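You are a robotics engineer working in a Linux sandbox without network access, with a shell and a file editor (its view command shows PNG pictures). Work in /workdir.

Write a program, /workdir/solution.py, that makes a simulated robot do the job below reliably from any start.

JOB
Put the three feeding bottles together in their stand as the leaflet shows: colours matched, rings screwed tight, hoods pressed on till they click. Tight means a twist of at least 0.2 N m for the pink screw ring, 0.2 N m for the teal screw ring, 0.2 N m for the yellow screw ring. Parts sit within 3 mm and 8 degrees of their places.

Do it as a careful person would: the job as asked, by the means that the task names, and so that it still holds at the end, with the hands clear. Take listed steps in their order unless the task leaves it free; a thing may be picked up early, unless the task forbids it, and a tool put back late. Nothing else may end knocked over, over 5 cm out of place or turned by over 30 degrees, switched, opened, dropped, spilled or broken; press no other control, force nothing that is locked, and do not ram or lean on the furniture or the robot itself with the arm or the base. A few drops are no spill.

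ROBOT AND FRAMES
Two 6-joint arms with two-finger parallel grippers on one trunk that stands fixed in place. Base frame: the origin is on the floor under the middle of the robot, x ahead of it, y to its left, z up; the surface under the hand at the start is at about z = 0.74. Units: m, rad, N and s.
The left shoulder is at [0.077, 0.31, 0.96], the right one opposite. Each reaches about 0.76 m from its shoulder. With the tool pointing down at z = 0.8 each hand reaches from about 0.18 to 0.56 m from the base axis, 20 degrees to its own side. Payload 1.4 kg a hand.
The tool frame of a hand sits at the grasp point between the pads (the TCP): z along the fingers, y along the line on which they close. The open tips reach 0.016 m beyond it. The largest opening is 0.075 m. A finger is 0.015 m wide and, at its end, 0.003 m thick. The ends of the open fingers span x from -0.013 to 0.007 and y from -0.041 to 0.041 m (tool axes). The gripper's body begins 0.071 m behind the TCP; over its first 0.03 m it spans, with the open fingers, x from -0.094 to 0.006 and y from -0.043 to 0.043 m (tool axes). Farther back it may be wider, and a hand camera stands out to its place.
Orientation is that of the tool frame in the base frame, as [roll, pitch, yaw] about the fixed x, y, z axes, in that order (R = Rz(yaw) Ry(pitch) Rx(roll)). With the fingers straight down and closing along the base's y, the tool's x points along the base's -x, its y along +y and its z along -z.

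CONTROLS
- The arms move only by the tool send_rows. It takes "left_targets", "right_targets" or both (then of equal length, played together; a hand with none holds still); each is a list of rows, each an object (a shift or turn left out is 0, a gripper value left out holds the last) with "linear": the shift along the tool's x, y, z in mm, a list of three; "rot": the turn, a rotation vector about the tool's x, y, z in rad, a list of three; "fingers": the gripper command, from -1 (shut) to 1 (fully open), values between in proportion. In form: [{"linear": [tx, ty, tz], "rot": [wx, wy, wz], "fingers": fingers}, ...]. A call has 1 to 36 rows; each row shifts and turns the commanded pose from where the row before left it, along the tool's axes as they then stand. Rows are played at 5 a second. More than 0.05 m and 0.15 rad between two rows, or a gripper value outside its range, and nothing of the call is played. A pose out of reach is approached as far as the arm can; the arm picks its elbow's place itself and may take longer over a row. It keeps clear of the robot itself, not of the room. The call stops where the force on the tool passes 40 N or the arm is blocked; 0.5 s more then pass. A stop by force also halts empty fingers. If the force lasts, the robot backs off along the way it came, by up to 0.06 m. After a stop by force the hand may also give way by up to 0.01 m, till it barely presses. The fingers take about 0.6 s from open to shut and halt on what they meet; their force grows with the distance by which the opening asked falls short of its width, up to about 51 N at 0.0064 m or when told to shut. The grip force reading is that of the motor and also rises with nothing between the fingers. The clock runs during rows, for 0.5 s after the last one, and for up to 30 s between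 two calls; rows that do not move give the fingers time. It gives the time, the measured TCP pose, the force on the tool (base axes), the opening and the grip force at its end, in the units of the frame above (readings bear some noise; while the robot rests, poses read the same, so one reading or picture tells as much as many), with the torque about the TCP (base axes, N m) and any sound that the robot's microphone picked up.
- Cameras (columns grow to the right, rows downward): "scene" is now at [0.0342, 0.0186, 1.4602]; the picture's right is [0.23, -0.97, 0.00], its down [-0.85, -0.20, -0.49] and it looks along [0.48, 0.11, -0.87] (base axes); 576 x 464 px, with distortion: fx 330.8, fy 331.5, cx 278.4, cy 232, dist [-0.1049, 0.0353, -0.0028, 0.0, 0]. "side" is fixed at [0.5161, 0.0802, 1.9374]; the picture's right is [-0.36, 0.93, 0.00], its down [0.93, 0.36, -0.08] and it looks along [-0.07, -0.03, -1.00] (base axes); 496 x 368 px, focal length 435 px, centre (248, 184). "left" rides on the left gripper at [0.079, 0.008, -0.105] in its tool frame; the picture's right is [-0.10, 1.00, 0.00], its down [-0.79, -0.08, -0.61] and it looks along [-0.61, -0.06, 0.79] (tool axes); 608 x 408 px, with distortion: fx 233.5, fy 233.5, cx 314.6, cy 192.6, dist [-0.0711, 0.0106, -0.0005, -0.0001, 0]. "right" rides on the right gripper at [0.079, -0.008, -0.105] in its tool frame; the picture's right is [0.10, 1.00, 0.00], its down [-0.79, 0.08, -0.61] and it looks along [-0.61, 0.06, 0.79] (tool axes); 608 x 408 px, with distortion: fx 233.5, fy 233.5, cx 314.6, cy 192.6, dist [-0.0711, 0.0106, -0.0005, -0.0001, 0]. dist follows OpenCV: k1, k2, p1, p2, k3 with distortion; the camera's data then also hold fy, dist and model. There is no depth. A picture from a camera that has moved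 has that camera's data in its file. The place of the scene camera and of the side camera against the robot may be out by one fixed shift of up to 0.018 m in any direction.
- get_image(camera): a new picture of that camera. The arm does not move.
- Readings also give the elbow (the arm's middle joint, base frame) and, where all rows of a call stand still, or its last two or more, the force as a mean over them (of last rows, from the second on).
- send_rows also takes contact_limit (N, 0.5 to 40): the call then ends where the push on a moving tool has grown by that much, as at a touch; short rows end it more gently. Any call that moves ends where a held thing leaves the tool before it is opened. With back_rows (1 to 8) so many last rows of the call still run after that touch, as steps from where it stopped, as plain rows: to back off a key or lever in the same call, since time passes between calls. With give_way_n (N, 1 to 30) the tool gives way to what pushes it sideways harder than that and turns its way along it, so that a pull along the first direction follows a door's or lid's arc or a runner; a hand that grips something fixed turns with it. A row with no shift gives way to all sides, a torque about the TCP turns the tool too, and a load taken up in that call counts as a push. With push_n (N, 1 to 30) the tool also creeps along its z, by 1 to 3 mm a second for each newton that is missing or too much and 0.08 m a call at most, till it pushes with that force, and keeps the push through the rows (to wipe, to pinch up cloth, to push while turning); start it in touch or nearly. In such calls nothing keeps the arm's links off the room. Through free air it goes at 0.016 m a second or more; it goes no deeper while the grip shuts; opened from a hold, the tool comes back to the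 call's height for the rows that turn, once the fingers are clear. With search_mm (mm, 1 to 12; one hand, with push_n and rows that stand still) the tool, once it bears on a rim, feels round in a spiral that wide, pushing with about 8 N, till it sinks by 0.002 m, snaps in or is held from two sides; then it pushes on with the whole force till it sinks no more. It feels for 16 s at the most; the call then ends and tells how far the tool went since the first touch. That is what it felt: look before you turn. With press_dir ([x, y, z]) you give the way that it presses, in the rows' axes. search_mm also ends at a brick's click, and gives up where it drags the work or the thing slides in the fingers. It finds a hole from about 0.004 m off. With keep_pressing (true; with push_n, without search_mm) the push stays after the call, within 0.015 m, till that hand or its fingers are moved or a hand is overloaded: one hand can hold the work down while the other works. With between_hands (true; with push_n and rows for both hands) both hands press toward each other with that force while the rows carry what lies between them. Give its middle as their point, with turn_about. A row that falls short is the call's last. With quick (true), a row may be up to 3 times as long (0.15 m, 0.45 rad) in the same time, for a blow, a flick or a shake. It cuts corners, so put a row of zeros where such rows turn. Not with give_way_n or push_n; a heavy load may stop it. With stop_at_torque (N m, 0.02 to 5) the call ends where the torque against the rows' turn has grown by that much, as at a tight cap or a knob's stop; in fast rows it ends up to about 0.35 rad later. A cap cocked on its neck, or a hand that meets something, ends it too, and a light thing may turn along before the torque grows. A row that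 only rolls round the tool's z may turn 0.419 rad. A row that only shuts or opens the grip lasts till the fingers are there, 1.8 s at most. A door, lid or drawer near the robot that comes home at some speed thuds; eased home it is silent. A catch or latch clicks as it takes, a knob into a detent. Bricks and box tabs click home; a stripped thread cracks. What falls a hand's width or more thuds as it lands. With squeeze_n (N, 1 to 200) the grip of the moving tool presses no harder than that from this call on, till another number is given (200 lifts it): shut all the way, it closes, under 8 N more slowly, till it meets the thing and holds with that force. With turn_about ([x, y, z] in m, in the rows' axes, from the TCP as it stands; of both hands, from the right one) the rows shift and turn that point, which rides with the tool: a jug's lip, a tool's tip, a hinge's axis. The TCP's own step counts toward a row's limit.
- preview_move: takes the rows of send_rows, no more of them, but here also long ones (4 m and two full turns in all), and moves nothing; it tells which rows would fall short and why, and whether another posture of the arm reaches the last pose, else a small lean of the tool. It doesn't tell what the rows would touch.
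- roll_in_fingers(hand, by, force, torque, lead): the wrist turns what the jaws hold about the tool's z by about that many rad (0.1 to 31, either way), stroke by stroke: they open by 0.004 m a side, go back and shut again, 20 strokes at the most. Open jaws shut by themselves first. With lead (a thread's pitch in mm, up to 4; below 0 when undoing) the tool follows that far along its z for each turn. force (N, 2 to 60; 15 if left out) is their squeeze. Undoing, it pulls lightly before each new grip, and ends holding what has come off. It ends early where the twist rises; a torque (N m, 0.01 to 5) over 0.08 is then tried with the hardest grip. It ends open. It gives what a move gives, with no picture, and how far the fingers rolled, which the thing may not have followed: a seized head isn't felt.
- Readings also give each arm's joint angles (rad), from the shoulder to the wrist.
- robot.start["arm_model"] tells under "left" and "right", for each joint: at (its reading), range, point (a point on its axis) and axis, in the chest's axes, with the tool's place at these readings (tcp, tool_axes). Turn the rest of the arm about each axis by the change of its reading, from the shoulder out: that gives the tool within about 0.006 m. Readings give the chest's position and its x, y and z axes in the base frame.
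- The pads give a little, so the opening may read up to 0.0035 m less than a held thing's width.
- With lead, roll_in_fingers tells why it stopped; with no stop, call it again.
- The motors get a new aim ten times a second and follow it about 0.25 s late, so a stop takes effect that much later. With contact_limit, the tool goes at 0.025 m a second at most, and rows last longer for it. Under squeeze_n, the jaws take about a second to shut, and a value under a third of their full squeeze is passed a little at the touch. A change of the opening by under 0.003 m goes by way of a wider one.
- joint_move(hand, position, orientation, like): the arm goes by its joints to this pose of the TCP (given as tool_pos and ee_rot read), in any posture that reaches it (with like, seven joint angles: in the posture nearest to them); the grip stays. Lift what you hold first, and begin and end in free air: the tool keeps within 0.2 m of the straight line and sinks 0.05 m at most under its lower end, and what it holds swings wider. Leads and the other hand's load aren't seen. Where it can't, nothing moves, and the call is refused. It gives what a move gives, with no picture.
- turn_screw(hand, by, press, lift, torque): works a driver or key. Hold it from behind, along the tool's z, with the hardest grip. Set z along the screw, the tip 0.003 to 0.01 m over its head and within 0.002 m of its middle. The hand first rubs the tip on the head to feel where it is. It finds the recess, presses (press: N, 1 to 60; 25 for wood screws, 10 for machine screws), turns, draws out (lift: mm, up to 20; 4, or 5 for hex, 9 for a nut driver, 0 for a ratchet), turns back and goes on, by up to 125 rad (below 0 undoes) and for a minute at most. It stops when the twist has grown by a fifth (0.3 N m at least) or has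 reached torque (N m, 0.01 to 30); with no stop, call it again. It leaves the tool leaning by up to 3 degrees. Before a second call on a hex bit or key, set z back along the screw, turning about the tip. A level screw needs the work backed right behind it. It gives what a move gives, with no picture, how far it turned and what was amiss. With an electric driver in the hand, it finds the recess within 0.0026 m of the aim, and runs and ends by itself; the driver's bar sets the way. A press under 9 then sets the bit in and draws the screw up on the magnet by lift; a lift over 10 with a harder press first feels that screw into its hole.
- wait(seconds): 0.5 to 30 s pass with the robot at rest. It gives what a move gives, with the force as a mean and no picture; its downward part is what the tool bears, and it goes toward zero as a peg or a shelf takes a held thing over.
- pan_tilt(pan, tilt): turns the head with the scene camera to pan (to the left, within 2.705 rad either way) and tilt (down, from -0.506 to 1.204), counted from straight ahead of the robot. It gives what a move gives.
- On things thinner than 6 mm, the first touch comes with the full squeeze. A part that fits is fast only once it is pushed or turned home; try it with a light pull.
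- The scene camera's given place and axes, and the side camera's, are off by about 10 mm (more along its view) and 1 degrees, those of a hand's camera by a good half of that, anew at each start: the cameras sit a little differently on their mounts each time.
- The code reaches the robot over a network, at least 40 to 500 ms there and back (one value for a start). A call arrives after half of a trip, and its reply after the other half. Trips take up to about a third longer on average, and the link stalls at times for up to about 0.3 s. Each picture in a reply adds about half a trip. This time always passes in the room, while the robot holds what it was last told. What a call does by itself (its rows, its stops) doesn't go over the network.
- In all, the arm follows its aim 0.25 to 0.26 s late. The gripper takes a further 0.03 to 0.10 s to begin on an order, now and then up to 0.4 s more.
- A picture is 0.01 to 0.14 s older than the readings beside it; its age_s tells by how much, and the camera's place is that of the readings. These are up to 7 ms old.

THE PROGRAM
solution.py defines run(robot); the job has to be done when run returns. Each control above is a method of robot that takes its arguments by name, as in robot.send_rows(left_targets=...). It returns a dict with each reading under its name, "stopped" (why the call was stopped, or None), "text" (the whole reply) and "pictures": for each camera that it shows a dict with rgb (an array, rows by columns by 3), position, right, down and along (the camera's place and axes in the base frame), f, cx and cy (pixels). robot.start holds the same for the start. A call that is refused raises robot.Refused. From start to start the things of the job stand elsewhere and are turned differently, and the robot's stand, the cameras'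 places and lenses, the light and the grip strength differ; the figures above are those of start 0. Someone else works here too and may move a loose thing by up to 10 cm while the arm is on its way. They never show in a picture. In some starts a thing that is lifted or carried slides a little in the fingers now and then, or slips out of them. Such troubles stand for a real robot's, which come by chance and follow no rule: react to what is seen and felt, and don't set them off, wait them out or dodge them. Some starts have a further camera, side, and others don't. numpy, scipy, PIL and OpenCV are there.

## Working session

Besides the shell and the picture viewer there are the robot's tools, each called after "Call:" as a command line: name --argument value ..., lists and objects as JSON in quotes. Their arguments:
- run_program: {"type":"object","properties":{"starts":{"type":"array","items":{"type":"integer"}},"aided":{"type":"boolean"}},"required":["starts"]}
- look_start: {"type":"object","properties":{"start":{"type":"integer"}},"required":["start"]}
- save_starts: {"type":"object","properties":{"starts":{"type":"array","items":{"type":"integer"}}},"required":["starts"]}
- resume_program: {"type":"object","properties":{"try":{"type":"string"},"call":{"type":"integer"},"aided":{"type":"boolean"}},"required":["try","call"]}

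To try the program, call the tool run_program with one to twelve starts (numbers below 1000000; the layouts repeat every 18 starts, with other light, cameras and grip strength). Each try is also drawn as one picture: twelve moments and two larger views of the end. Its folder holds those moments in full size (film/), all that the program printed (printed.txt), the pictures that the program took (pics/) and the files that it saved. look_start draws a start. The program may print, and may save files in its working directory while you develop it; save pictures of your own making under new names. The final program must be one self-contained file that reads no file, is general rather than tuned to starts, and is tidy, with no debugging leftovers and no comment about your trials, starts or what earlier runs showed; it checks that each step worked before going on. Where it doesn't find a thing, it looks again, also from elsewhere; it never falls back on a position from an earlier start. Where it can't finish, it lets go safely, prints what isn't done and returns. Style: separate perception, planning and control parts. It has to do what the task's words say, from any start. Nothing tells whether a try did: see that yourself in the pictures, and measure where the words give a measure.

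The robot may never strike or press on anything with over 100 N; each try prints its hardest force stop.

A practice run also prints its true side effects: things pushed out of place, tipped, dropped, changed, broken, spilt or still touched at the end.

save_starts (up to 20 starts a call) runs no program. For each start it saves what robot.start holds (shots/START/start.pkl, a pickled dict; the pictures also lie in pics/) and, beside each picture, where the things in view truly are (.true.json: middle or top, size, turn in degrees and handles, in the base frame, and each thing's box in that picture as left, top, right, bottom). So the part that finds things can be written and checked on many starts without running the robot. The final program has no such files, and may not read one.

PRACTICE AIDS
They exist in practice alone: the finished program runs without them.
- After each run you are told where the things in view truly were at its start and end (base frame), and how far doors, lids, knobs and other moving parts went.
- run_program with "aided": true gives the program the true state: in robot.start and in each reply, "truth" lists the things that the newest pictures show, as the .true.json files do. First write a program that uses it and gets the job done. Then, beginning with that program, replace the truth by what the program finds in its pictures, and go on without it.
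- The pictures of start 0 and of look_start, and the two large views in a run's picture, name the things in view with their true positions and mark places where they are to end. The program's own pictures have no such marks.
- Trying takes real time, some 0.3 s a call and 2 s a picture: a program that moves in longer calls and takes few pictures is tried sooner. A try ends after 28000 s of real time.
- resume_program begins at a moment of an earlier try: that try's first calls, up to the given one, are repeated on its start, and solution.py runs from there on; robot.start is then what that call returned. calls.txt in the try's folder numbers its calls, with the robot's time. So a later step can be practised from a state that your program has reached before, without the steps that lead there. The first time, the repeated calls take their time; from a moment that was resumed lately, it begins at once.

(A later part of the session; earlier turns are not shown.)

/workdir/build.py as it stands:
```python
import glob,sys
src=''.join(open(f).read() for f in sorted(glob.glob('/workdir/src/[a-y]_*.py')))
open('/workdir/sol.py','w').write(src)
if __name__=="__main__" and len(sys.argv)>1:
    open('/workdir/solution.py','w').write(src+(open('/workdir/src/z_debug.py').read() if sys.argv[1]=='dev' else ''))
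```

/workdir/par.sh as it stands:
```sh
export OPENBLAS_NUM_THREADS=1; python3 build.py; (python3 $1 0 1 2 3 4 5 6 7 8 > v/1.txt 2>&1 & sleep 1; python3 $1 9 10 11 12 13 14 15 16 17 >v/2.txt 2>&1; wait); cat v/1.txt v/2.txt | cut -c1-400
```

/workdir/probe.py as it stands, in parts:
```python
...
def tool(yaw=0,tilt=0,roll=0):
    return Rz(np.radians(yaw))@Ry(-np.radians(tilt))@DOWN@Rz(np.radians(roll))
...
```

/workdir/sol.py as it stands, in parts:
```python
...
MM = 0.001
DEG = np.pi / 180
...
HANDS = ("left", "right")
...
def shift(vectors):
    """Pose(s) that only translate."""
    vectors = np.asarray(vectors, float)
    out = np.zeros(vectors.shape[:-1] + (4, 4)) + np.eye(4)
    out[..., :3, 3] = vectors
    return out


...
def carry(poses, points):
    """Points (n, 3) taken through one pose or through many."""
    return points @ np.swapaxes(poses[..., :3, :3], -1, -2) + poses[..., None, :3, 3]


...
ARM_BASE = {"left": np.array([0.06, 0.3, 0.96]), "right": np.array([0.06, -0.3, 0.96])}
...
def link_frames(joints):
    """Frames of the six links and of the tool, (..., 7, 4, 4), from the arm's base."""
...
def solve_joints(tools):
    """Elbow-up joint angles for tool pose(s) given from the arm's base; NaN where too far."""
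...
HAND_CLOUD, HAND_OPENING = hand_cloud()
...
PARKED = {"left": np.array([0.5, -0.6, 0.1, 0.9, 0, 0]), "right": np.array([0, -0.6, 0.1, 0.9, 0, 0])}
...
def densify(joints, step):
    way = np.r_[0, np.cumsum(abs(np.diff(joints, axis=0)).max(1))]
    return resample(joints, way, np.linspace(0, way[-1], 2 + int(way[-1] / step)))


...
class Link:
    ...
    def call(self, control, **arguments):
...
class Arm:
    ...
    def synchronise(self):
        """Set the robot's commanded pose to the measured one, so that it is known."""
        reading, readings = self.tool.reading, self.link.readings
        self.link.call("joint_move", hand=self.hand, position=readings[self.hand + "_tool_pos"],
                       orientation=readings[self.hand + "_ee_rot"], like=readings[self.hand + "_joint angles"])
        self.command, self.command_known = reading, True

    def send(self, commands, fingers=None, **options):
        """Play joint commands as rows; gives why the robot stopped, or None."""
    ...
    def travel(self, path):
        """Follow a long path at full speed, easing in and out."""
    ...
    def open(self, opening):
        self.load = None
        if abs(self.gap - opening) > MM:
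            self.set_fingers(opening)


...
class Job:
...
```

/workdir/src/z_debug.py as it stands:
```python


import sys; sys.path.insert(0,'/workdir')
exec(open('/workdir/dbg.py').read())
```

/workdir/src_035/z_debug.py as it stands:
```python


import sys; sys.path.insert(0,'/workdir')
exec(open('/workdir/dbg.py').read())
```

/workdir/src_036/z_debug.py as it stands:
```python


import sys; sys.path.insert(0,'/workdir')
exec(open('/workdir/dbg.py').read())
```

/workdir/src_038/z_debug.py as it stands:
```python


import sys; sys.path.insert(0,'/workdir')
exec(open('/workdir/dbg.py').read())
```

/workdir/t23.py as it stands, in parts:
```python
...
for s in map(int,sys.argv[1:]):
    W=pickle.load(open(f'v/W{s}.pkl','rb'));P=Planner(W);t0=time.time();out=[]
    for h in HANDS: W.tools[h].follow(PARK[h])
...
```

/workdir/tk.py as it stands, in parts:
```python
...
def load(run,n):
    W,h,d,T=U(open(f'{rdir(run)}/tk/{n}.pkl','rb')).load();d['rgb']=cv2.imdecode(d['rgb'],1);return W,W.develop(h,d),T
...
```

Call:
run_program --starts '[62]' --aided true

```text
start 62: the program ran to its end; ended at 73 s after 48 calls; force stops 0; side effects: none; picture: runs/040_start62/film.png
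truly, at the start (base frame, m): white bottle stand middle [0.549, 0.138, 0.754], turned -89.0 degrees; pink feeding bottle middle [0.53, 0.39, 0.806], turned -90.0 degrees; pink handle collar middle [0.643, 0.568, 0.769], turned -141.0 degrees; vent straw middle [0.721, -0.315, 0.753], turned 29.0 degrees; teat middle [0.405, 0.018, 0.76], turned 17.0 degrees; teal feeding bottle middle [0.436, 0.451, 0.806], turned 128.0 degrees; teal handle collar middle [0.789, 0.441, 0.767], turned 157.0 degrees; vent straw middle [0.681, -0.21, 0.756], turned 73.0 degrees; teat middle [0.338, -0.199, 0.76], turned -174.0 degrees; yellow feeding bottle middle [0.448, 0.27, 0.802], turned 164.0 degrees; yellow handle collar middle [0.53, 0.507, 0.775], turned -90.0 degrees; vent straw middle [0.602, -0.256, 0.757], turned -63.0 degrees; teat middle [0.492, -0.311, 0.764], turned -90.0 degrees; pink screw ring middle [0.412, -0.311, 0.754], turned -90.0 degrees; pink teat hood middle [0.409, -0.405, 0.766], turned -121.0 degrees; teal screw ring middle [0.404, 0.13, 0.75], turned 173.0 degrees
truly, at the end (base frame, m): white bottle stand middle [0.549, 0.138, 0.754], turned -89.0 degrees; pink feeding bottle middle [0.53, 0.39, 0.806], turned -90.0 degrees; pink handle collar middle [0.643, 0.568, 0.769], turned -141.0 degrees; vent straw middle [0.721, -0.315, 0.753], turned 29.0 degrees; teat middle [0.405, 0.018, 0.76], turned 17.0 degrees; teal feeding bottle middle [0.436, 0.451, 0.806], turned 128.0 degrees; teal handle collar middle [0.789, 0.441, 0.767], turned 157.0 degrees; vent straw middle [0.681, -0.21, 0.756], turned 73.0 degrees; teat middle [0.338, -0.199, 0.76], turned -174.0 degrees; yellow feeding bottle middle [0.448, 0.27, 0.802], turned 164.0 degrees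; yellow handle collar middle [0.53, 0.507, 0.775], turned -90.0 degrees; vent straw middle [0.602, -0.256, 0.757], turned -63.0 degrees; teat middle [0.492, -0.311, 0.764], turned -90.0 degrees; pink screw ring middle [0.412, -0.311, 0.754], turned -90.0 degrees; pink teat hood middle [0.409, -0.405, 0.766], turned -121.0 degrees; teal screw ring middle [0.404, 0.13, 0.75], turned 173.0 degrees
```

```bash
cd /workdir; cut -c1-200 runs/040_start62/log.txt
```

```text
0 t0 c1 ENV {'OPENBLAS_NUM_THREADS': '1', 'OMP_NUM_THREADS': '1'} 2
4 t10 c1 at [ 1. -3. -0. -3.  1. -2.] [0.6 0.4 2.3]
5 t11 c1 zero [ 1. -4.  5. -6.  1. -1.] [0.6 0.8 1.9]
6 t13 c1 zero [ 1. -5.  5. -6.  1. -1.] [0.6 0.8 1.8]
7 t14 c1 zero [  2.  -7.  11. -10.   0.  -1.] [0.5 1.  1.5]
8 t15 c1 zero [  2.  -8.  13. -11.   0.  -1.] [0.4 1.  1.5]
9 t17 c1 zero [ 2. -3.  3. -4.  0. -1.] [0.4 1.  1.4]
10 t18 c1 same [ 2. -4.  4. -4.  0. -1.] [0.4 1.  1.3]
11 t20 c1 same [ 2. -4.  4. -4.  0. -1.] [0.4 1.  1.3]
12 t21 c1 same [ 2. -5.  7. -6.  0. -1.] [0.3 1.  1.2]
13 t22 c1 same [ 2. -5.  7. -6.  0. -1.] [0.3 1.  1.2]
14 t24 c1 same [ 2. -5.  8. -6.  0. -1.] [0.3 1.  1.1]
15 t25 c1 updown [  2. -11. -27.   2.  -2.   0.] [ 3.1  0.8 18.6]
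16 t27 c1 updown [  3.  -3. -25.  12.  -2.  -1.] [ 1.3  1.8 10.4]
17 t28 c1 updown [  2. -10. -33.   3.  -3.  -0.] [ 3.5  0.3 20.5]
18 t30 c1 updown [ 1. -9.  4. -8. -2. -1.] [ 0.8 -0.2  5.5]
19 t31 c1 updown [  0. -18.   3. -17.  -0.  -1.] [ 2.4 -0.4 13.4]
20 t33 c1 updown [  2. -13. -18.  -8.  -1.  -1.] [ 3.7  0.5 17.8]
21 t36 c1 ease [  1.  -2.  14. -10.   1.  -2.] [ 0.1  0.7 -2.6]
22 t38 c1 ease [  1. -27.  35. -20.   0.  -1.] [-0.8  0.8  6.5]
23 t40 c1 ease [  1. -13.   8.  -4.  -0.  -1.] [-0.3  0.3  5.7]
24 t43 c1 ease [ 1. -8. -2.  1. -1. -0.] [0.1 0.5 5.9]
25 t45 c1 ease [  1. -12.  17. -14.  -1.  -0.] [0.3 0.5 3. ]
26 t47 c1 ease [ -0. -18.  11. -14.   1.  -1.] [ 0.9 -0.2  9.5]
27 t49 c1 fingers [  0. -15.   8. -11.   0.   0.] [0.9 0.1 8.2]
28 t51 c1 fingers [ 2. -8.  0. -1. -2. -1.] [0.3 1.1 5.4]
29 t52 c1 fingers [  1. -10.  10.  -9.  -1.  -2.] [0.3 0.3 3.8]
31 t54 c1 joint [ 1. -8. -6. -8. -1. -2.] [2.2 0.  9.5]
33 t56 c1 joint [  1. -15.  -7. -12.  -3.  -1.] [ 2.9 -0.5 15.1]
35 t58 c1 joint [ -0. -27.  12. -26.  -2.   0.] [ 2.6 -0.8 17.2]
37 t60 c1 joint [  0. -20.  -5. -12.  -0.  -1.] [ 2.5 -0.4 17.2]
39 t62 c1 joint [  1. -15. -10.  -7.  -3.  -1.] [ 2.4 -0.3 15.6]
41 t64 c1 joint [ -1. -22.  -3. -14.   1.  -2.] [ 2.5 -1.2 17.8]
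42 t66 c1 fingers [ 1. -3. -8.  4. -3. -0.] [0.4 0.3 4.4]
43 t68 c1 fingers [ 1. -3. -7.  4. -3. -0.] [0.2 0.4 4.2]
44 t69 c1 fingers [ 1. -2. -0.  3. -3. -0.] [-0.5  0.3  0.7]
45 t70 c1 tiny [ -0.   3. -27.  18.  -0.  -1.] [ 0.3 -0.5  6.5]
46 t71 c1 tiny [ -1.  -0.  10. -11.  -1.  -0.] [ 0.5 -0.9 -2. ]
47 t72 c1 tiny [  0.  -1.  11. -11.  -0.  -1.] [ 0.6  0.1 -1.9]
48 t73 c1 tiny [  2.   0. -20.   7.   0.  -1.] [1.5 0.8 6.9]
48 t73 c1 {'stopped': None, 'text': "clock: 73.1\nleft_tool_pos: [0.2923, 0.4125, 0.9624]\nleft_ee_rot: [3.135, -0.007, -3.14]\nleft_force: [-0.2, -0.4, -0.4]\nleft_wrist_torque: [0.02, 0.04, 0.0]\nle
48 t73 c1 END
```

```bash
cd /workdir && bash par.sh t23.py; cat > t47.py <<'E'
import sys
from tk import *
COL=dict(pink=(180,130,255),teal=(160,160,0),yellow=(0,200,230),blue=(255,120,0),white=(255,255,255),grey=(110,110,110))
def top(W,tools=(),box=(.15,.95,-.5,.45),s=700,title=''):
    im=np.full((int((box[1]-box[0])*s),int((box[3]-box[2])*s),3),(120,150,180),np.uint8)
    px=lambda P:np.c_[(box[3]-P[:,1])*s,(box[1]-P[:,0])*s].astype(np.int32)
    L=[(carry(t.pose,p.points),p.colour or t.colour) for t in W.things if t.known for p in t.shape.pieces]
    for P,c in sorted(L,key=lambda x:x[0][:,2].max()):
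        k=1 if c!='grey' else 1-(P[:,2].max()-.74)*10;cv2.fillConvexPoly(im,cv2.convexHull(px(P)),[int(v*k) for v in COL[c]])
    for h in HANDS:
        for r in(.55,.65,.75): cv2.circle(im,tuple(map(int,px(ARM_BASE[h][None])[0])),int(r*s),(0,0,200),1)
    for T,g in tools:
        for p in px(carry(T,HAND_CLOUD+g*HAND_OPENING)): cv2.circle(im,tuple(map(int,p)),1,(0,0,0),-1)
    cv2.putText(im,title,(5,25),0,.8,(0,0,0),2);return im
if __name__=='__main__':
    ims=[top(pickle.load(open(f'v/W{s}.pkl','rb')),box=(.4,.9,-.5,.15),s=900,title=s) for s in sys.argv[1:]]
    cv2.imwrite('v/a.png',np.vstack([np.hstack(ims[i:i+3]) for i in range(0,len(ims),3)]))
E
python3 t47.py 8 15 1 9 0 7
```

```text
0 13s |bo |co |st 7:R34L36 22:R39(2)R17 10:R7R17 |te |ri 5:L41(1) |ho 8:R54(1)L0 5:R36L6
1 8s |bo |co 22:L40(24)L30(8) |st 11:L17 |te 13:R53(1)L18 |ri |ho 6:R42L11
2 7s |bo |co 23:L41(42)L29(8) |st 11:L38(1) |te |ri 11:R30L6 |ho
3 7s |bo |co 10:L31(5) |st 16:L21(3)L30 |te |ri |ho 5:R29L0
4 8s |bo |co 18:L37(25)L33(5) 12:L12(11) |st 17:R34(5)L24 |te |ri 4:L18(1) |ho
5 5s |bo |co |st |te 9:R0L6 |ri 4:L23(1) |ho
6 6s |bo |co |st 16:R14(6)L42 10:L8(1) |te |ri 5:R47(1) |ho
7 7s |bo |co 11:L23(11) 18:L59L42 |st 7:L23(1) 11:R31(1)L17 |te |ri 10:R5L30 4:L30(1) |ho 14:R54(1)L30 6:R24L30
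8 11s |bo |co ~~~33:L55(10)L24 |st 8:R39L30 18:R45(2)L30 ~~22:R44(5)L7 |te |ri 11:R42L18 |ho 5:R12L18 INF
9 9s |bo |co 5:L60(7) |st 10:R33(2) ~~21:R54(6)R35 |te |ri 5:L42(1) |ho 5:R0L18 6:R24L24 ~~~25:R59(1)L36
10 9s |bo |co 3:L23(8) |st ~~13:R11 8:L5(1) 5:R12(1) |te |ri |ho 8:R54(1)L0
11 8s |bo |co 3:L42(5) |st 14:R12(4)L17 |te 9:R24L6 |ri 6:L47(1) 10:R0L6 |ho 6:R30L11
12 5s |bo |co 5:L35(5) 16:L27(30)L30(8) |st |te |ri 5:L36(1) |ho
13 15s |bo |co |st 12:R37(5)L30 15:R36(1)L30 18:L14(3)L30 |te 9:R11L11 |ri 11:L48(1) |ho 6:R36L11 ~16:R54(1)L18
14 6s |bo |co |st 10:R15(1) |te |ri 10:R12L6 |ho 6:R30L6
15 9s |bo |co 3:L42(5) |st ~20:R48(2) 4:R9(1) |te ~19:R60(1)L11 |ri 10:R6L6 |ho
16 9s |bo |co |st 20:R49(3)L30 16:R55(5)L13 |te 13:R54(1)R18 |ri 10:R11L18 |ho 6:R17L18
17 7s |bo |co 17:L42(30)L33(8) |st 11:L43(5)L35 13:R32(6)L48 |te 9:R12L6 |ri 10:R24L11 |ho 6:R35L11
```

View /workdir/v/a.png

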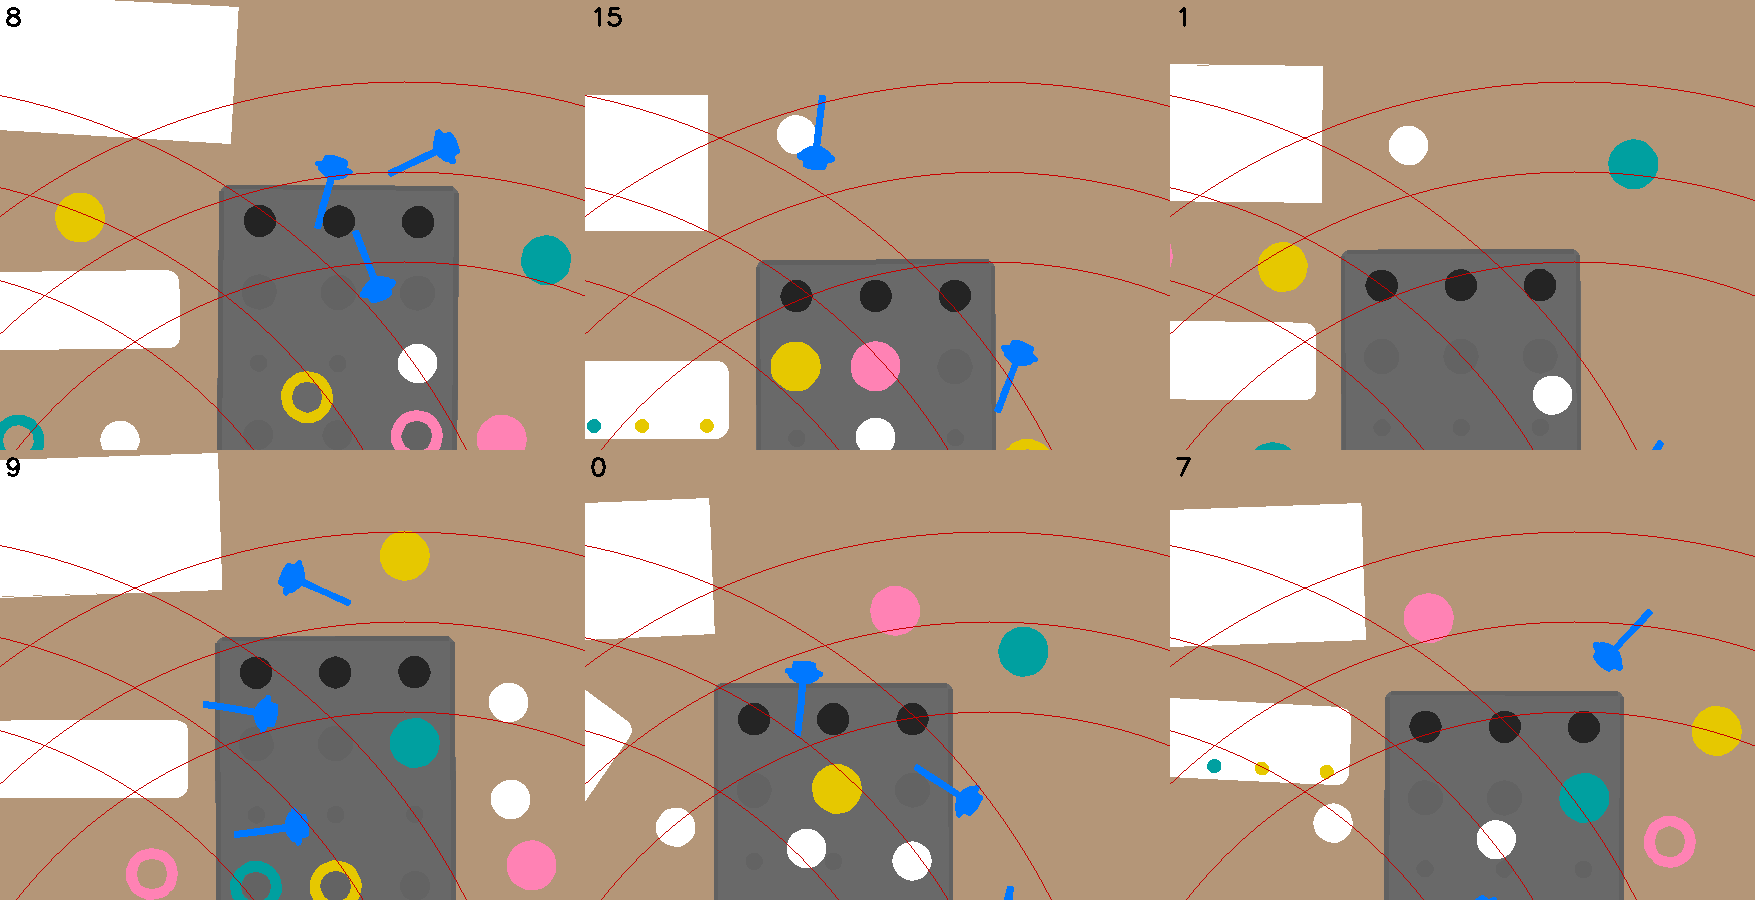

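```bash
cd /workdir && cat > x1.py <<'E'
def _run(robot):
    J=Job(robot);a=J.arms['right'];a.synchronise()
    q=np.array([-10,62,-58,30,0,0])*DEG
    a.travel(densify(np.array([a.tool.joints,PARKED['right']]),.025));a.travel(densify(np.array([a.tool.joints,q]),.025))
    def st():
        j=np.array(a.link.readings['right_joint angles'])[[1,3,4]]-(0,np.pi/2,0)
        return '%s %.1f'%(((j-q[1:4])*1000).round().astype(int),(link_frames(a.tool.reading)[-1]-link_frames(q)[-1])[2,3]*1000)
    def jm(c):
        T=shift(ARM_BASE['right'])@link_frames(c)[-1];a.link.call('joint_move',hand='right',position=T[:3,3].tolist(),orientation=Rotation.from_matrix(T[:3,:3]).as_euler('xyz').tolist(),like=a.link.readings['right_joint angles']);a.command=c
    def up(h): return solve_joints(shift(h*MM*Z)@link_frames(q)[-1])
    def zero(**k): a.link.call('send_rows',right_targets=[k]*2);return st()
    def wait(): a.link.call('wait',seconds=1);return st()
    mode=int(os.getcwd()[-2:])%4
    for i in range(9):
        if mode==0: a.send([up(4),up(8),up(12),up(8),up(4),q]);log('rows',st(),'|',zero(),'|',zero(),'| f',zero(fingers=-1+2*(i%2)))
        if mode==1: jm(up(20));jm(q);log('joint',st(),'| w',wait(),'|',zero(),'| f',zero(fingers=-1+2*(i%2)))
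        if mode==2: a.send([up(4),up(8),up(12),up(8),up(4),q]);log('rows',st(),'| w',wait(),'| w',wait(),'|',zero())
        if mode==3:
            L=[]
            for k in range(4): a.send([up(.02),q]*(1+3*(i>4)));L.append(st())
            log('tiny',*L)
E
python3 build.py dev
```

```text
(no output)
```

Call:
run_program --starts '[60,61,62,63]' --aided true

```text
start 60: the program ran to its end; ended at 66 s after 39 calls; force stops 0; side effects: none; picture: runs/041_start60/film.png
truly, at the start (base frame, m): white bottle stand middle [0.385, 0.135, 0.754], turned -89.0 degrees; pink feeding bottle middle [0.421, 0.397, 0.806], turned -92.0 degrees; pink handle collar middle [0.575, 0.198, 0.767], turned -83.0 degrees; vent straw middle [0.484, 0.106, 0.753], turned -146.0 degrees; teat middle [0.502, -0.059, 0.76], turned -107.0 degrees; teal feeding bottle middle [0.627, 0.401, 0.802], turned 79.0 degrees; teal handle collar middle [0.277, 0.466, 0.769], turned 105.0 degrees; vent straw middle [0.625, -0.378, 0.753], turned 164.0 degrees; teat middle [0.399, -0.258, 0.764], turned -124.0 degrees; yellow feeding bottle middle [0.558, 0.311, 0.802], turned -94.0 degrees; yellow handle collar middle [0.59, 0.518, 0.769], turned -37.0 degrees; vent straw middle [0.463, -0.386, 0.753], turned -84.0 degrees; teat middle [0.332, -0.467, 0.76], turned 94.0 degrees; pink screw ring middle [0.501, -0.182, 0.754], turned 161.0 degrees; pink teat hood middle [0.278, -0.034, 0.766], turned 91.0 degrees; teal screw ring middle [0.285, 0.056, 0.75], turned 97.0 degrees
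truly, at the end (base frame, m): white bottle stand middle [0.385, 0.135, 0.754], turned -89.0 degrees; pink feeding bottle middle [0.421, 0.397, 0.806], turned -92.0 degrees; pink handle collar middle [0.575, 0.198, 0.767], turned -83.0 degrees; vent straw middle [0.484, 0.106, 0.753], turned -146.0 degrees; teat middle [0.502, -0.059, 0.76], turned -107.0 degrees; teal feeding bottle middle [0.627, 0.401, 0.802], turned 79.0 degrees; teal handle collar middle [0.277, 0.466, 0.769], turned 105.0 degrees; vent straw middle [0.625, -0.378, 0.753], turned 164.0 degrees; teat middle [0.399, -0.258, 0.764], turned -124.0 degrees; yellow feeding bottle middle [0.558, 0.311, 0.802], turned -94.0 degrees; yellow handle collar middle [0.59, 0.518, 0.769], turned -37.0 degrees; vent straw middle [0.463, -0.386, 0.753], turned -84.0 degrees; teat middle [0.332, -0.467, 0.76], turned 94.0 degrees; pink screw ring middle [0.501, -0.182, 0.754], turned 161.0 degrees; pink teat hood middle [0.278, -0.034, 0.766], turned 91.0 degrees; teal screw ring middle [0.285, 0.056, 0.75], turned 97.0 degrees

start 61: the program ran to its end; ended at 9 s after 3 calls; force stops 0; side effects: none; picture: runs/041_start61/film.png
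truly, at the start (base frame, m): white bottle stand middle [0.586, 0.133, 0.754], turned -93.0 degrees; pink feeding bottle middle [0.477, 0.413, 0.806], turned -90.0 degrees; pink handle collar middle [0.5, 0.586, 0.761], turned -51.0 degrees; vent straw middle [0.376, 0.08, 0.753], turned -39.0 degrees; teat middle [0.492, -0.033, 0.76], turned 90.0 degrees; teal feeding bottle middle [0.467, 0.184, 0.802], turned 20.0 degrees; teal handle collar middle [0.348, 0.202, 0.767], turned -121.0 degrees; vent straw middle [0.701, -0.359, 0.753], turned -137.0 degrees; teat middle [0.36, -0.024, 0.76], turned 88.0 degrees; yellow feeding bottle middle [0.449, 0.266, 0.802], turned 85.0 degrees; yellow handle collar middle [0.72, 0.491, 0.767], turned -140.0 degrees; vent straw middle [0.373, -0.216, 0.758], turned 126.0 degrees; teat middle [0.474, -0.214, 0.764], turned -160.0 degrees; pink screw ring middle [0.472, -0.407, 0.75], turned 180.0 degrees; pink teat hood middle [0.72, -0.139, 0.766], turned -69.0 degrees; teal screw ring middle [0.362, -0.135, 0.754], turned -90.0 degrees
truly, at the end (base frame, m): white bottle stand middle [0.586, 0.133, 0.754], turned -93.0 degrees; pink feeding bottle middle [0.477, 0.413, 0.806], turned -90.0 degrees; pink handle collar middle [0.5, 0.586, 0.761], turned -51.0 degrees; vent straw middle [0.376, 0.08, 0.753], turned -39.0 degrees; teat middle [0.492, -0.033, 0.76], turned 90.0 degrees; teal feeding bottle middle [0.467, 0.184, 0.802], turned 20.0 degrees; teal handle collar middle [0.348, 0.202, 0.767], turned -121.0 degrees; vent straw middle [0.701, -0.359, 0.753], turned -137.0 degrees; teat middle [0.36, -0.024, 0.76], turned 88.0 degrees; yellow feeding bottle middle [0.449, 0.266, 0.802], turned 85.0 degrees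; yellow handle collar middle [0.72, 0.491, 0.767], turned -140.0 degrees; vent straw middle [0.373, -0.216, 0.758], turned 126.0 degrees; teat middle [0.474, -0.214, 0.764], turned -160.0 degrees; pink screw ring middle [0.472, -0.407, 0.75], turned 180.0 degrees; pink teat hood middle [0.72, -0.139, 0.766], turned -69.0 degrees; teal screw ring middle [0.362, -0.135, 0.754], turned -90.0 degrees
  r = _umath_linalg.det(a, signature=signature)

start 62: the program ran to its end; ended at 69 s after 39 calls; force stops 0; side effects: none; picture: runs/041_start62/film.png
truly, at the start (base frame, m): white bottle stand middle [0.549, 0.138, 0.754], turned -89.0 degrees; pink feeding bottle middle [0.53, 0.39, 0.806], turned -90.0 degrees; pink handle collar middle [0.643, 0.568, 0.769], turned -141.0 degrees; vent straw middle [0.721, -0.315, 0.753], turned 29.0 degrees; teat middle [0.405, 0.018, 0.76], turned 17.0 degrees; teal feeding bottle middle [0.436, 0.451, 0.806], turned 128.0 degrees; teal handle collar middle [0.789, 0.441, 0.767], turned 157.0 degrees; vent straw middle [0.681, -0.21, 0.756], turned 73.0 degrees; teat middle [0.338, -0.199, 0.76], turned -174.0 degrees; yellow feeding bottle middle [0.448, 0.27, 0.802], turned 164.0 degrees; yellow handle collar middle [0.53, 0.507, 0.775], turned -90.0 degrees; vent straw middle [0.602, -0.256, 0.757], turned -63.0 degrees; teat middle [0.492, -0.311, 0.764], turned -90.0 degrees; pink screw ring middle [0.412, -0.311, 0.754], turned -90.0 degrees; pink teat hood middle [0.409, -0.405, 0.766], turned -121.0 degrees; teal screw ring middle [0.404, 0.13, 0.75], turned 173.0 degrees
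truly, at the end (base frame, m): white bottle stand middle [0.549, 0.138, 0.754], turned -89.0 degrees; pink feeding bottle middle [0.53, 0.39, 0.806], turned -90.0 degrees; pink handle collar middle [0.643, 0.568, 0.769], turned -141.0 degrees; vent straw middle [0.721, -0.315, 0.753], turned 29.0 degrees; teat middle [0.405, 0.018, 0.76], turned 17.0 degrees; teal feeding bottle middle [0.436, 0.451, 0.806], turned 128.0 degrees; teal handle collar middle [0.789, 0.441, 0.767], turned 157.0 degrees; vent straw middle [0.681, -0.21, 0.756], turned 73.0 degrees; teat middle [0.338, -0.199, 0.76], turned -174.0 degrees; yellow feeding bottle middle [0.448, 0.27, 0.802], turned 164.0 degrees; yellow handle collar middle [0.53, 0.507, 0.775], turned -90.0 degrees; vent straw middle [0.602, -0.256, 0.757], turned -63.0 degrees; teat middle [0.492, -0.311, 0.764], turned -90.0 degrees; pink screw ring middle [0.412, -0.311, 0.754], turned -90.0 degrees; pink teat hood middle [0.409, -0.405, 0.766], turned -121.0 degrees; teal screw ring middle [0.404, 0.13, 0.75], turned 173.0 degrees

start 63: the program ran to its end; ended at 65 s after 40 calls; force stops 0; side effects: none; picture: runs/041_start63/film.png
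truly, at the start (base frame, m): white bottle stand middle [0.555, 0.125, 0.754], turned -90.0 degrees; pink feeding bottle middle [0.786, 0.408, 0.802], turned -12.0 degrees; pink handle collar middle [0.679, 0.586, 0.767], turned 121.0 degrees; vent straw middle [0.609, -0.118, 0.761], turned -9.0 degrees; teat middle [0.341, 0.158, 0.76], turned 45.0 degrees; teal feeding bottle middle [0.647, 0.28, 0.802], turned 5.0 degrees; teal handle collar middle [0.415, 0.585, 0.769], turned 86.0 degrees; vent straw middle [0.742, -0.203, 0.753], turned 161.0 degrees; teat middle [0.615, -0.415, 0.76], turned 90.0 degrees; yellow feeding bottle middle [0.447, 0.18, 0.802], turned 137.0 degrees; yellow handle collar middle [0.53, 0.507, 0.775], turned -90.0 degrees; vent straw middle [0.475, -0.151, 0.757], turned 6.0 degrees; teat middle [0.508, -0.417, 0.76], turned 73.0 degrees; pink screw ring middle [0.427, -0.02, 0.75], turned 135.0 degrees; pink teat hood middle [0.435, -0.44, 0.766], turned -86.0 degrees; teal screw ring middle [0.412, -0.135, 0.754], turned -90.0 degrees
truly, at the end (base frame, m): white bottle stand middle [0.555, 0.125, 0.754], turned -90.0 degrees; pink feeding bottle middle [0.786, 0.408, 0.802], turned -12.0 degrees; pink handle collar middle [0.679, 0.586, 0.767], turned 121.0 degrees; vent straw middle [0.609, -0.118, 0.761], turned -9.0 degrees; teat middle [0.341, 0.158, 0.76], turned 45.0 degrees; teal feeding bottle middle [0.647, 0.28, 0.802], turned 5.0 degrees; teal handle collar middle [0.415, 0.585, 0.769], turned 86.0 degrees; vent straw middle [0.742, -0.203, 0.753], turned 161.0 degrees; teat middle [0.615, -0.415, 0.76], turned 90.0 degrees; yellow feeding bottle middle [0.447, 0.18, 0.802], turned 137.0 degrees; yellow handle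 collar middle [0.53, 0.507, 0.775], turned -90.0 degrees; vent straw middle [0.475, -0.151, 0.757], turned 6.0 degrees; teat middle [0.508, -0.417, 0.76], turned 73.0 degrees; pink screw ring middle [0.427, -0.02, 0.75], turned 135.0 degrees; pink teat hood middle [0.435, -0.44, 0.766], turned -86.0 degrees; teal screw ring middle [0.412, -0.135, 0.754], turned -90.0 degrees
```

```bash
cd /workdir; cat runs/041_start*/log.txt | grep -v ENV | sed -E 's/^[0-9]+ t[0-9]+ c[0-9]+ //; s/ +/ /g; s/\[ /[/g'
```

```text
rows [2 33 -9] -13.9 | [4 33 -9] -14.2 | [4 33 -9] -14.2 | f [0 27 -11] -9.9
rows [18 -2 7] -12.8 | [14 6 3] -12.8 | [14 6 3] -12.7 | f [5 -7 10] -1.5
rows [28 -13 21] -17.1 | [28 -13 21] -17.2 | [28 -13 21] -17.1 | f [11 6 1] -10.0
rows [16 13 5] -16.8 | [16 13 5] -16.9 | [16 15 5] -16.9 | f [-3 12 3] -4.4
rows [18 -11 15] -10.2 | [18 -7 15] -11.2 | [18 -7 15] -11.2 | f [7 -4 10] -4.6
rows [21 -11 15] -11.4 | [16 -2 10] -11.9 | [16 -2 10] -11.9 | f [9 6 7] -9.5
rows [35 -46 35] -9.8 | [35 -39 35] -12.5 | [33 -37 35] -12.5 | f [18 -20 21] -7.4
rows [21 -21 12] -7.1 | [19 -7 8] -11.4 | [19 -7 8] -11.3 | f [18 -16 8] -6.4
rows [16 1 7] -12.0 | [16 3 7] -12.6 | [16 3 7] -12.6 | f [7 -6 7] -3.5
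END
CRASH Traceback (most recent call last):
 File "<string>", line 148, in run
 File "<string>", line 16, in _run
 File "<string>", line 9, in jm
 File "scipy/spatial/transform/_rotation.pyx", line 1159, in scipy.spatial.transform._rotation.Rotation.from_matrix
 u, s, vh = gufunc(a, signature=signature)
 ~~~~~~^^^^^^^^^^^^^^^^^^^^^^^^
 raise LinAlgError("SVD did not converge")
numpy.linalg.LinAlgError: SVD did not converge

END
rows [19 -4 10] -13.1 | w [19 -4 10] -12.9 | w [19 -4 10] -12.8 | [19 -4 10] -12.8
rows [25 -13 19] -13.3 | w [23 -13 19] -13.1 | w [23 -13 19] -13.0 | [23 -13 19] -12.9
rows [21 -7 10] -13.1 | w [21 -7 12] -13.2 | w [21 -7 10] -13.1 | [21 -7 10] -13.1
rows [21 -6 10] -13.4 | w [21 -6 10] -13.3 | w [21 -4 10] -13.3 | [21 -4 10] -13.3
rows [18 -6 10] -12.1 | w [18 -4 10] -12.2 | w [18 -4 10] -12.1 | [18 -4 10] -12.1
rows [23 0 10] -16.1 | w [21 0 10] -16.2 | w [21 0 10] -16.1 | [21 0 10] -16.0
rows [23 -9 15] -13.4 | w [18 -6 10] -11.1 | w [18 -6 10] -11.0 | [18 -6 10] -11.0
rows [19 -7 10] -11.2 | w [19 -6 10] -11.4 | w [18 -6 10] -11.4 | [18 -6 10] -11.3
rows [21 -6 12] -13.9 | w [21 -6 12] -14.0 | w [21 -4 12] -14.0 | [21 -4 12] -13.9
END
tiny [-17 15 -13] 7.0 [-17 15 -13] 7.0 [-17 15 -13] 7.0 [-17 15 -13] 7.0
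tiny [-17 15 -13] 7.0 [-17 15 -13] 7.0 [-17 15 -13] 7.0 [-17 13 -13] 7.0
tiny [-17 13 -13] 6.9 [-17 13 -13] 6.9 [-17 13 -13] 6.9 [-17 13 -13] 6.9
tiny [-17 13 -13] 6.9 [-17 13 -13] 6.9 [-16 13 -13] 6.9 [-16 13 -13] 6.9
tiny [-16 13 -13] 6.8 [-16 13 -13] 6.8 [-16 13 -13] 6.8 [-16 13 -13] 6.8
tiny [-16 12 -13] 6.7 [-16 12 -13] 6.7 [-16 12 -13] 6.7 [-16 12 -13] 6.6
tiny [-16 12 -13] 6.6 [-14 12 -13] 6.5 [-14 12 -13] 6.5 [-14 12 -13] 6.5
tiny [-14 12 -13] 6.5 [-14 10 -13] 6.4 [-14 10 -13] 6.3 [-14 10 -13] 6.3
tiny [-14 10 -13] 6.2 [-14 10 -13] 6.2 [-14 10 -13] 6.1 [-12 10 -13] 6.0
END
```

```bash
cd /workdir && cat > x1.py <<'E'
def _run(robot):
    J=Job(robot);a=J.arms['right'];a.synchronise()
    q=np.array([0,74,-56,-4,0,0])*DEG
    a.travel(densify(np.array([a.tool.joints,PARKED['right']]),.025));a.travel(densify(np.array([a.tool.joints,q-[0,.3,0,0,0,0],q]),.025))
    def st():
        j=np.array(a.link.readings['right_joint angles'])[[1,3,4]]-(0,np.pi/2,0)
        return '%s %.1f'%(((j-q[1:4])*1000).round().astype(int),(link_frames(a.tool.reading)[-1]-link_frames(q)[-1])[2,3]*1000)
    def jm(c):
        T=shift(ARM_BASE['right'])@link_frames(c)[-1];a.link.call('joint_move',hand='right',position=T[:3,3].tolist(),orientation=Rotation.from_matrix(T[:3,:3]).as_euler('xyz').tolist(),like=a.link.readings['right_joint angles']);a.command=c
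    def up(h): return q-[0,h/740,0,0,0,0]
    def zero(n=2,**k): a.link.call('send_rows',right_targets=[k]+[{}]*(n-1));return st()
    for step in(.06,.15,.4,1):
        L=[]
        for k in range(5): a.send([up(step),q,q]);L.append(st())
        log('step',step,*L)
    L=[]
    for k in range(6): jm(up(1));jm(q);L.append(st())
    log('joint',*L);L=[]
    for k in range(6): L.append(zero(fingers=-1+2*(k%2)))
    log('fingers',*L);L=[]
    for k in range(6): L.append(zero(fingers=.8+.2*(k%2)))
    log('small fingers',*L);L=[]
    for k in range(6): a.link.call('send_rows',right_targets=[{'fingers':float(f)} for f in np.linspace(1,0,8)[::1-2*(k%2)]]);L.append(st())
    log('slow fingers',*L);L=[]
    for k in range(6): a.link.call('send_rows',right_targets=[{'fingers':-1+2*(k%2),'linear':[0,0,.02*(1-2*(k%2))]},{},{},{}]);L.append(st())
    log('moving fingers',*L);L=[]
    for k in range(6): a.send([up(h) for h in(10,20,30,20,12,8,4,2,0,0)]);L.append(st())
    log('shoulder only',*L)
E
python3 build.py dev
```

```text
(no output)
```

Call:
run_program --starts '[62]' --aided true

```text
start 62: the program ran to its end; ended at 111 s after 65 calls; force stops 0; side effects: none; picture: runs/042_start62/film.png
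truly, at the start (base frame, m): white bottle stand middle [0.549, 0.138, 0.754], turned -89.0 degrees; pink feeding bottle middle [0.53, 0.39, 0.806], turned -90.0 degrees; pink handle collar middle [0.643, 0.568, 0.769], turned -141.0 degrees; vent straw middle [0.721, -0.315, 0.753], turned 29.0 degrees; teat middle [0.405, 0.018, 0.76], turned 17.0 degrees; teal feeding bottle middle [0.436, 0.451, 0.806], turned 128.0 degrees; teal handle collar middle [0.789, 0.441, 0.767], turned 157.0 degrees; vent straw middle [0.681, -0.21, 0.756], turned 73.0 degrees; teat middle [0.338, -0.199, 0.76], turned -174.0 degrees; yellow feeding bottle middle [0.448, 0.27, 0.802], turned 164.0 degrees; yellow handle collar middle [0.53, 0.507, 0.775], turned -90.0 degrees; vent straw middle [0.602, -0.256, 0.757], turned -63.0 degrees; teat middle [0.492, -0.311, 0.764], turned -90.0 degrees; pink screw ring middle [0.412, -0.311, 0.754], turned -90.0 degrees; pink teat hood middle [0.409, -0.405, 0.766], turned -121.0 degrees; teal screw ring middle [0.404, 0.13, 0.75], turned 173.0 degrees
truly, at the end (base frame, m): white bottle stand middle [0.549, 0.138, 0.754], turned -89.0 degrees; pink feeding bottle middle [0.53, 0.39, 0.806], turned -90.0 degrees; pink handle collar middle [0.643, 0.568, 0.769], turned -141.0 degrees; vent straw middle [0.721, -0.315, 0.753], turned 29.0 degrees; teat middle [0.405, 0.018, 0.76], turned 17.0 degrees; teal feeding bottle middle [0.436, 0.451, 0.806], turned 128.0 degrees; teal handle collar middle [0.789, 0.441, 0.767], turned 157.0 degrees; vent straw middle [0.681, -0.21, 0.756], turned 73.0 degrees; teat middle [0.338, -0.199, 0.76], turned -174.0 degrees; yellow feeding bottle middle [0.448, 0.27, 0.802], turned 164.0 degrees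; yellow handle collar middle [0.53, 0.507, 0.775], turned -90.0 degrees; vent straw middle [0.602, -0.256, 0.757], turned -63.0 degrees; teat middle [0.492, -0.311, 0.764], turned -90.0 degrees; pink screw ring middle [0.412, -0.311, 0.754], turned -90.0 degrees; pink teat hood middle [0.409, -0.405, 0.766], turned -121.0 degrees; teal screw ring middle [0.404, 0.13, 0.75], turned 173.0 degrees
```

```bash
cd /workdir; cat runs/042_start*/log.txt | grep -v ENV | sed -E 's/^[0-9]+ t[0-9]+ c[0-9]+ //; s/ +/ /g; s/\[ /[/g'
```

```text
step 0.06 [-6 -15 -3] 13.0 [-4 11 -9] -0.5 [-4 11 -9] -0.1 [-4 11 -9] -0.1 [-4 11 -9] -0.1
step 0.15 [-4 0 -2] 2.6 [-4 2 -2] 2.5 [-4 2 -3] 2.3 [-4 2 -3] 2.3 [-4 2 -3] 2.3
step 0.4 [-4 2 -3] 2.3 [-4 2 -3] 2.3 [-4 2 -3] 2.3 [-4 2 -3] 2.2 [-4 2 -3] 2.2
step 1 [-4 2 -3] 2.2 [-2 7 -5] -0.9 [-4 9 -7] 0.3 [-4 7 -5] 0.6 [-4 7 -5] 0.6
joint [-2 7 -5] -0.2 [-2 6 -5] 0.3 [-2 7 -5] 0.1 [-2 7 -5] -0.1 [-2 7 -5] 0.0 [-2 7 -5] 0.0
fingers [-4 7 -5] 0.3 [-4 7 -5] 0.4 [-4 6 -5] 0.3 [-4 7 -5] 0.3 [-4 6 -5] 0.3 [-4 7 -5] 0.2
small fingers [-4 7 -5] 0.2 [-4 7 -5] 0.2 [-4 7 -5] 0.2 [-4 7 -5] 0.2 [-4 7 -5] 0.2 [-4 7 -5] 0.2
slow fingers [-4 7 -5] 0.1 [-4 7 -5] 0.3 [-4 7 -5] 0.1 [-4 7 -5] 0.1 [-4 7 -5] 0.1 [-4 7 -5] 0.0
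moving fingers [-4 7 -5] 0.0 [-4 7 -5] 0.0 [-4 7 -5] 0.0 [-4 7 -5] 0.0 [-4 7 -5] 0.0 [-4 7 -5] 0.0
shoulder only [-4 -3 2] 4.0 [-6 -7 2] 6.9 [-4 -1 -2] 4.0 [-7 -7 5] 7.1 [-2 -33 19] 12.4 [-6 -8 4] 7.0
END
```

```bash
cd /workdir && cat > x1.py <<'E'
def _run(robot):
    J=Job(robot);a=J.arms['right'];a.synchronise();R=np.random.default_rng(0)
    q=np.array([0,70,-56,0,0,0])*DEG
    a.travel(densify(np.array([a.tool.joints,PARKED['right']]),.025));a.travel(densify(np.array([a.tool.joints,q-[0,.3,0,0,0,0],q]),.025))
    def st():
        j=np.array(a.link.readings['right_joint angles'])[[1,3,4]]-(0,np.pi/2,0)
        return '%s %.1f'%(((j-q[1:4])*1000).round().astype(int),(link_frames(a.tool.reading)[-1]-link_frames(q)[-1])[2,3]*1000)
    def up(h): return solve_joints(shift(h*MM*Z)@link_frames(q)[-1])
    for i in range(15):
        q=np.array([0,74,-54,-8,0,0])*DEG+R.uniform(-1,1,6)*[.05,.03,.08,.05,.2,.3];L=[]
        a.send([up(16)]*2+[up(12),up(8),up(4),q]);L.append(st())
        for k in range(3):
            a.send([[up(.1),q],[up(.1),q]*6,[up(3),up(-3),up(1.5),up(-1.5),up(.5),q,q]][i%3]);L.append(st())
        a.link.call('send_rows',right_targets=[{'fingers':-1+2*(i%2)},{}]);log(i%3,*L,'| f',st())
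E
python3 build.py dev
```

```text
(no output)
```

Call:
run_program --starts '[69]' --aided true

```text
start 69: the program ran to its end; ended at 165 s after 78 calls; force stops 0; side effects: none; picture: runs/043_start69/film.png
truly, at the start (base frame, m): white bottle stand middle [0.455, 0.175, 0.754], turned -90.0 degrees; pink feeding bottle middle [0.43, 0.44, 0.806], turned -90.0 degrees; pink handle collar middle [0.574, 0.624, 0.767], turned -50.0 degrees; vent straw middle [0.477, -0.323, 0.753], turned 66.0 degrees; teat middle [0.748, -0.087, 0.76], turned 116.0 degrees; teal feeding bottle middle [0.331, 0.304, 0.802], turned -161.0 degrees; teal handle collar middle [0.413, 0.627, 0.769], turned -105.0 degrees; vent straw middle [0.288, 0.004, 0.753], turned -76.0 degrees; teat middle [0.412, -0.173, 0.764], turned -90.0 degrees; yellow feeding bottle middle [0.338, 0.44, 0.806], turned -90.0 degrees; yellow handle collar middle [0.555, 0.34, 0.767], turned 91.0 degrees; vent straw middle [0.755, -0.111, 0.753], turned -110.0 degrees; teat middle [0.241, -0.266, 0.76], turned -122.0 degrees; pink screw ring middle [0.291, -0.375, 0.75], turned -5.0 degrees; pink teat hood middle [0.491, -0.173, 0.77], turned -90.0 degrees; teal screw ring middle [0.302, 0.178, 0.75], turned 10.0 degrees
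truly, at the end (base frame, m): white bottle stand middle [0.455, 0.175, 0.754], turned -90.0 degrees; pink feeding bottle middle [0.43, 0.44, 0.806], turned -90.0 degrees; pink handle collar middle [0.574, 0.624, 0.767], turned -50.0 degrees; vent straw middle [0.477, -0.323, 0.753], turned 66.0 degrees; teat middle [0.748, -0.087, 0.76], turned 116.0 degrees; teal feeding bottle middle [0.331, 0.304, 0.802], turned -161.0 degrees; teal handle collar middle [0.413, 0.627, 0.769], turned -105.0 degrees; vent straw middle [0.288, 0.004, 0.753], turned -76.0 degrees; teat middle [0.412, -0.173, 0.764], turned -90.0 degrees; yellow feeding bottle middle [0.338, 0.44, 0.806], turned -90.0 degrees; yellow handle collar middle [0.555, 0.34, 0.767], turned 91.0 degrees; vent straw middle [0.755, -0.111, 0.753], turned -110.0 degrees; teat middle [0.241, -0.266, 0.76], turned -122.0 degrees; pink screw ring middle [0.291, -0.375, 0.75], turned -5.0 degrees; pink teat hood middle [0.491, -0.173, 0.77], turned -90.0 degrees; teal screw ring middle [0.302, 0.178, 0.75], turned 10.0 degrees
```

```bash
cd /workdir; cat runs/043_start*/log.txt | grep -v ENV | sed -E 's/^[0-9]+ t[0-9]+ c[0-9]+ //; s/ +/ /g; s/\[ /[/g' | sort -s -k1,1
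```

```text
0 [-11 -16 10] 13.4 [-11 -12 10] 11.4 [-11 -12 10] 11.2 [-11 -7 8] 9.3 | f [-13 9 1] 5.3
0 [-8 -24 20] 13.3 [-8 -24 20] 12.8 [-6 -26 20] 12.1 [-6 -26 20] 11.9 | f [-6 -19 13] 10.2
0 [-13 -12 9] 13.2 [-4 -16 11] 8.1 [-6 -14 9] 8.3 [-6 -14 11] 8.2 | f [-6 -14 11] 8.1
0 [26 -35 23] -6.9 [26 -35 23] -7.1 [26 -35 23] -7.1 [24 -25 17] -10.3 | f [24 -23 16] -10.0
0 [-3 4 -3] 2.0 [-5 4 -3] 2.2 [-5 4 -3] 2.1 [-3 0 -1] 2.0 | f [-5 4 -3] 2.2
1 [-10 -15 12] 12.3 [-8 -14 10] 11.3 [-8 -8 9] 8.9 [-10 -5 5] 8.4 | f [-10 2 0] 6.4
1 [-14 -10 3] 13.8 [-13 -3 -2] 9.9 [-13 -3 -2] 9.5 [-11 -1 -2] 9.5 | f [-7 -10 8] 7.5
1 [22 -30 17] -5.5 [22 -23 14] -8.9 [18 -11 7] -10.5 [18 -11 7] -10.3 | f [18 -9 7] -10.2
1 [20 -10 6] -11.6 [20 -10 6] -11.6 [20 -10 6] -11.4 [20 -8 5] -11.3 | f [22 -11 6] -11.3
1 [8 -9 9] -4.4 [10 -10 11] -4.6 [10 -12 11] -4.3 [10 -12 11] -4.1 | f [10 -12 11] -3.9
2 [1 -24 24] 4.5 [0 2 4] -2.0 [1 -2 6] -2.0 [1 -2 6] -1.8 | f [1 -2 3] -1.0
2 [7 -24 14] 3.7 [7 -20 9] 2.9 [7 -10 5] -2.3 [7 -11 7] -1.8 | f [10 -27 14] 2.2
2 [-12 -18 16] 12.7 [2 -21 19] 4.5 [0 -16 14] 4.3 [2 -20 16] 4.3 | f [0 -14 9] 4.1
2 [0 -40 34] 11.7 [-4 -10 11] 4.2 [1 -22 13] 6.4 [0 -21 13] 6.1 | f [0 -10 1] 5.1
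2 [-7 -6 12] 4.4 [-2 -14 5] 6.8 [-4 -11 3] 6.8 [-4 -11 5] 6.1 | f [-2 -13 5] 6.1
END
```

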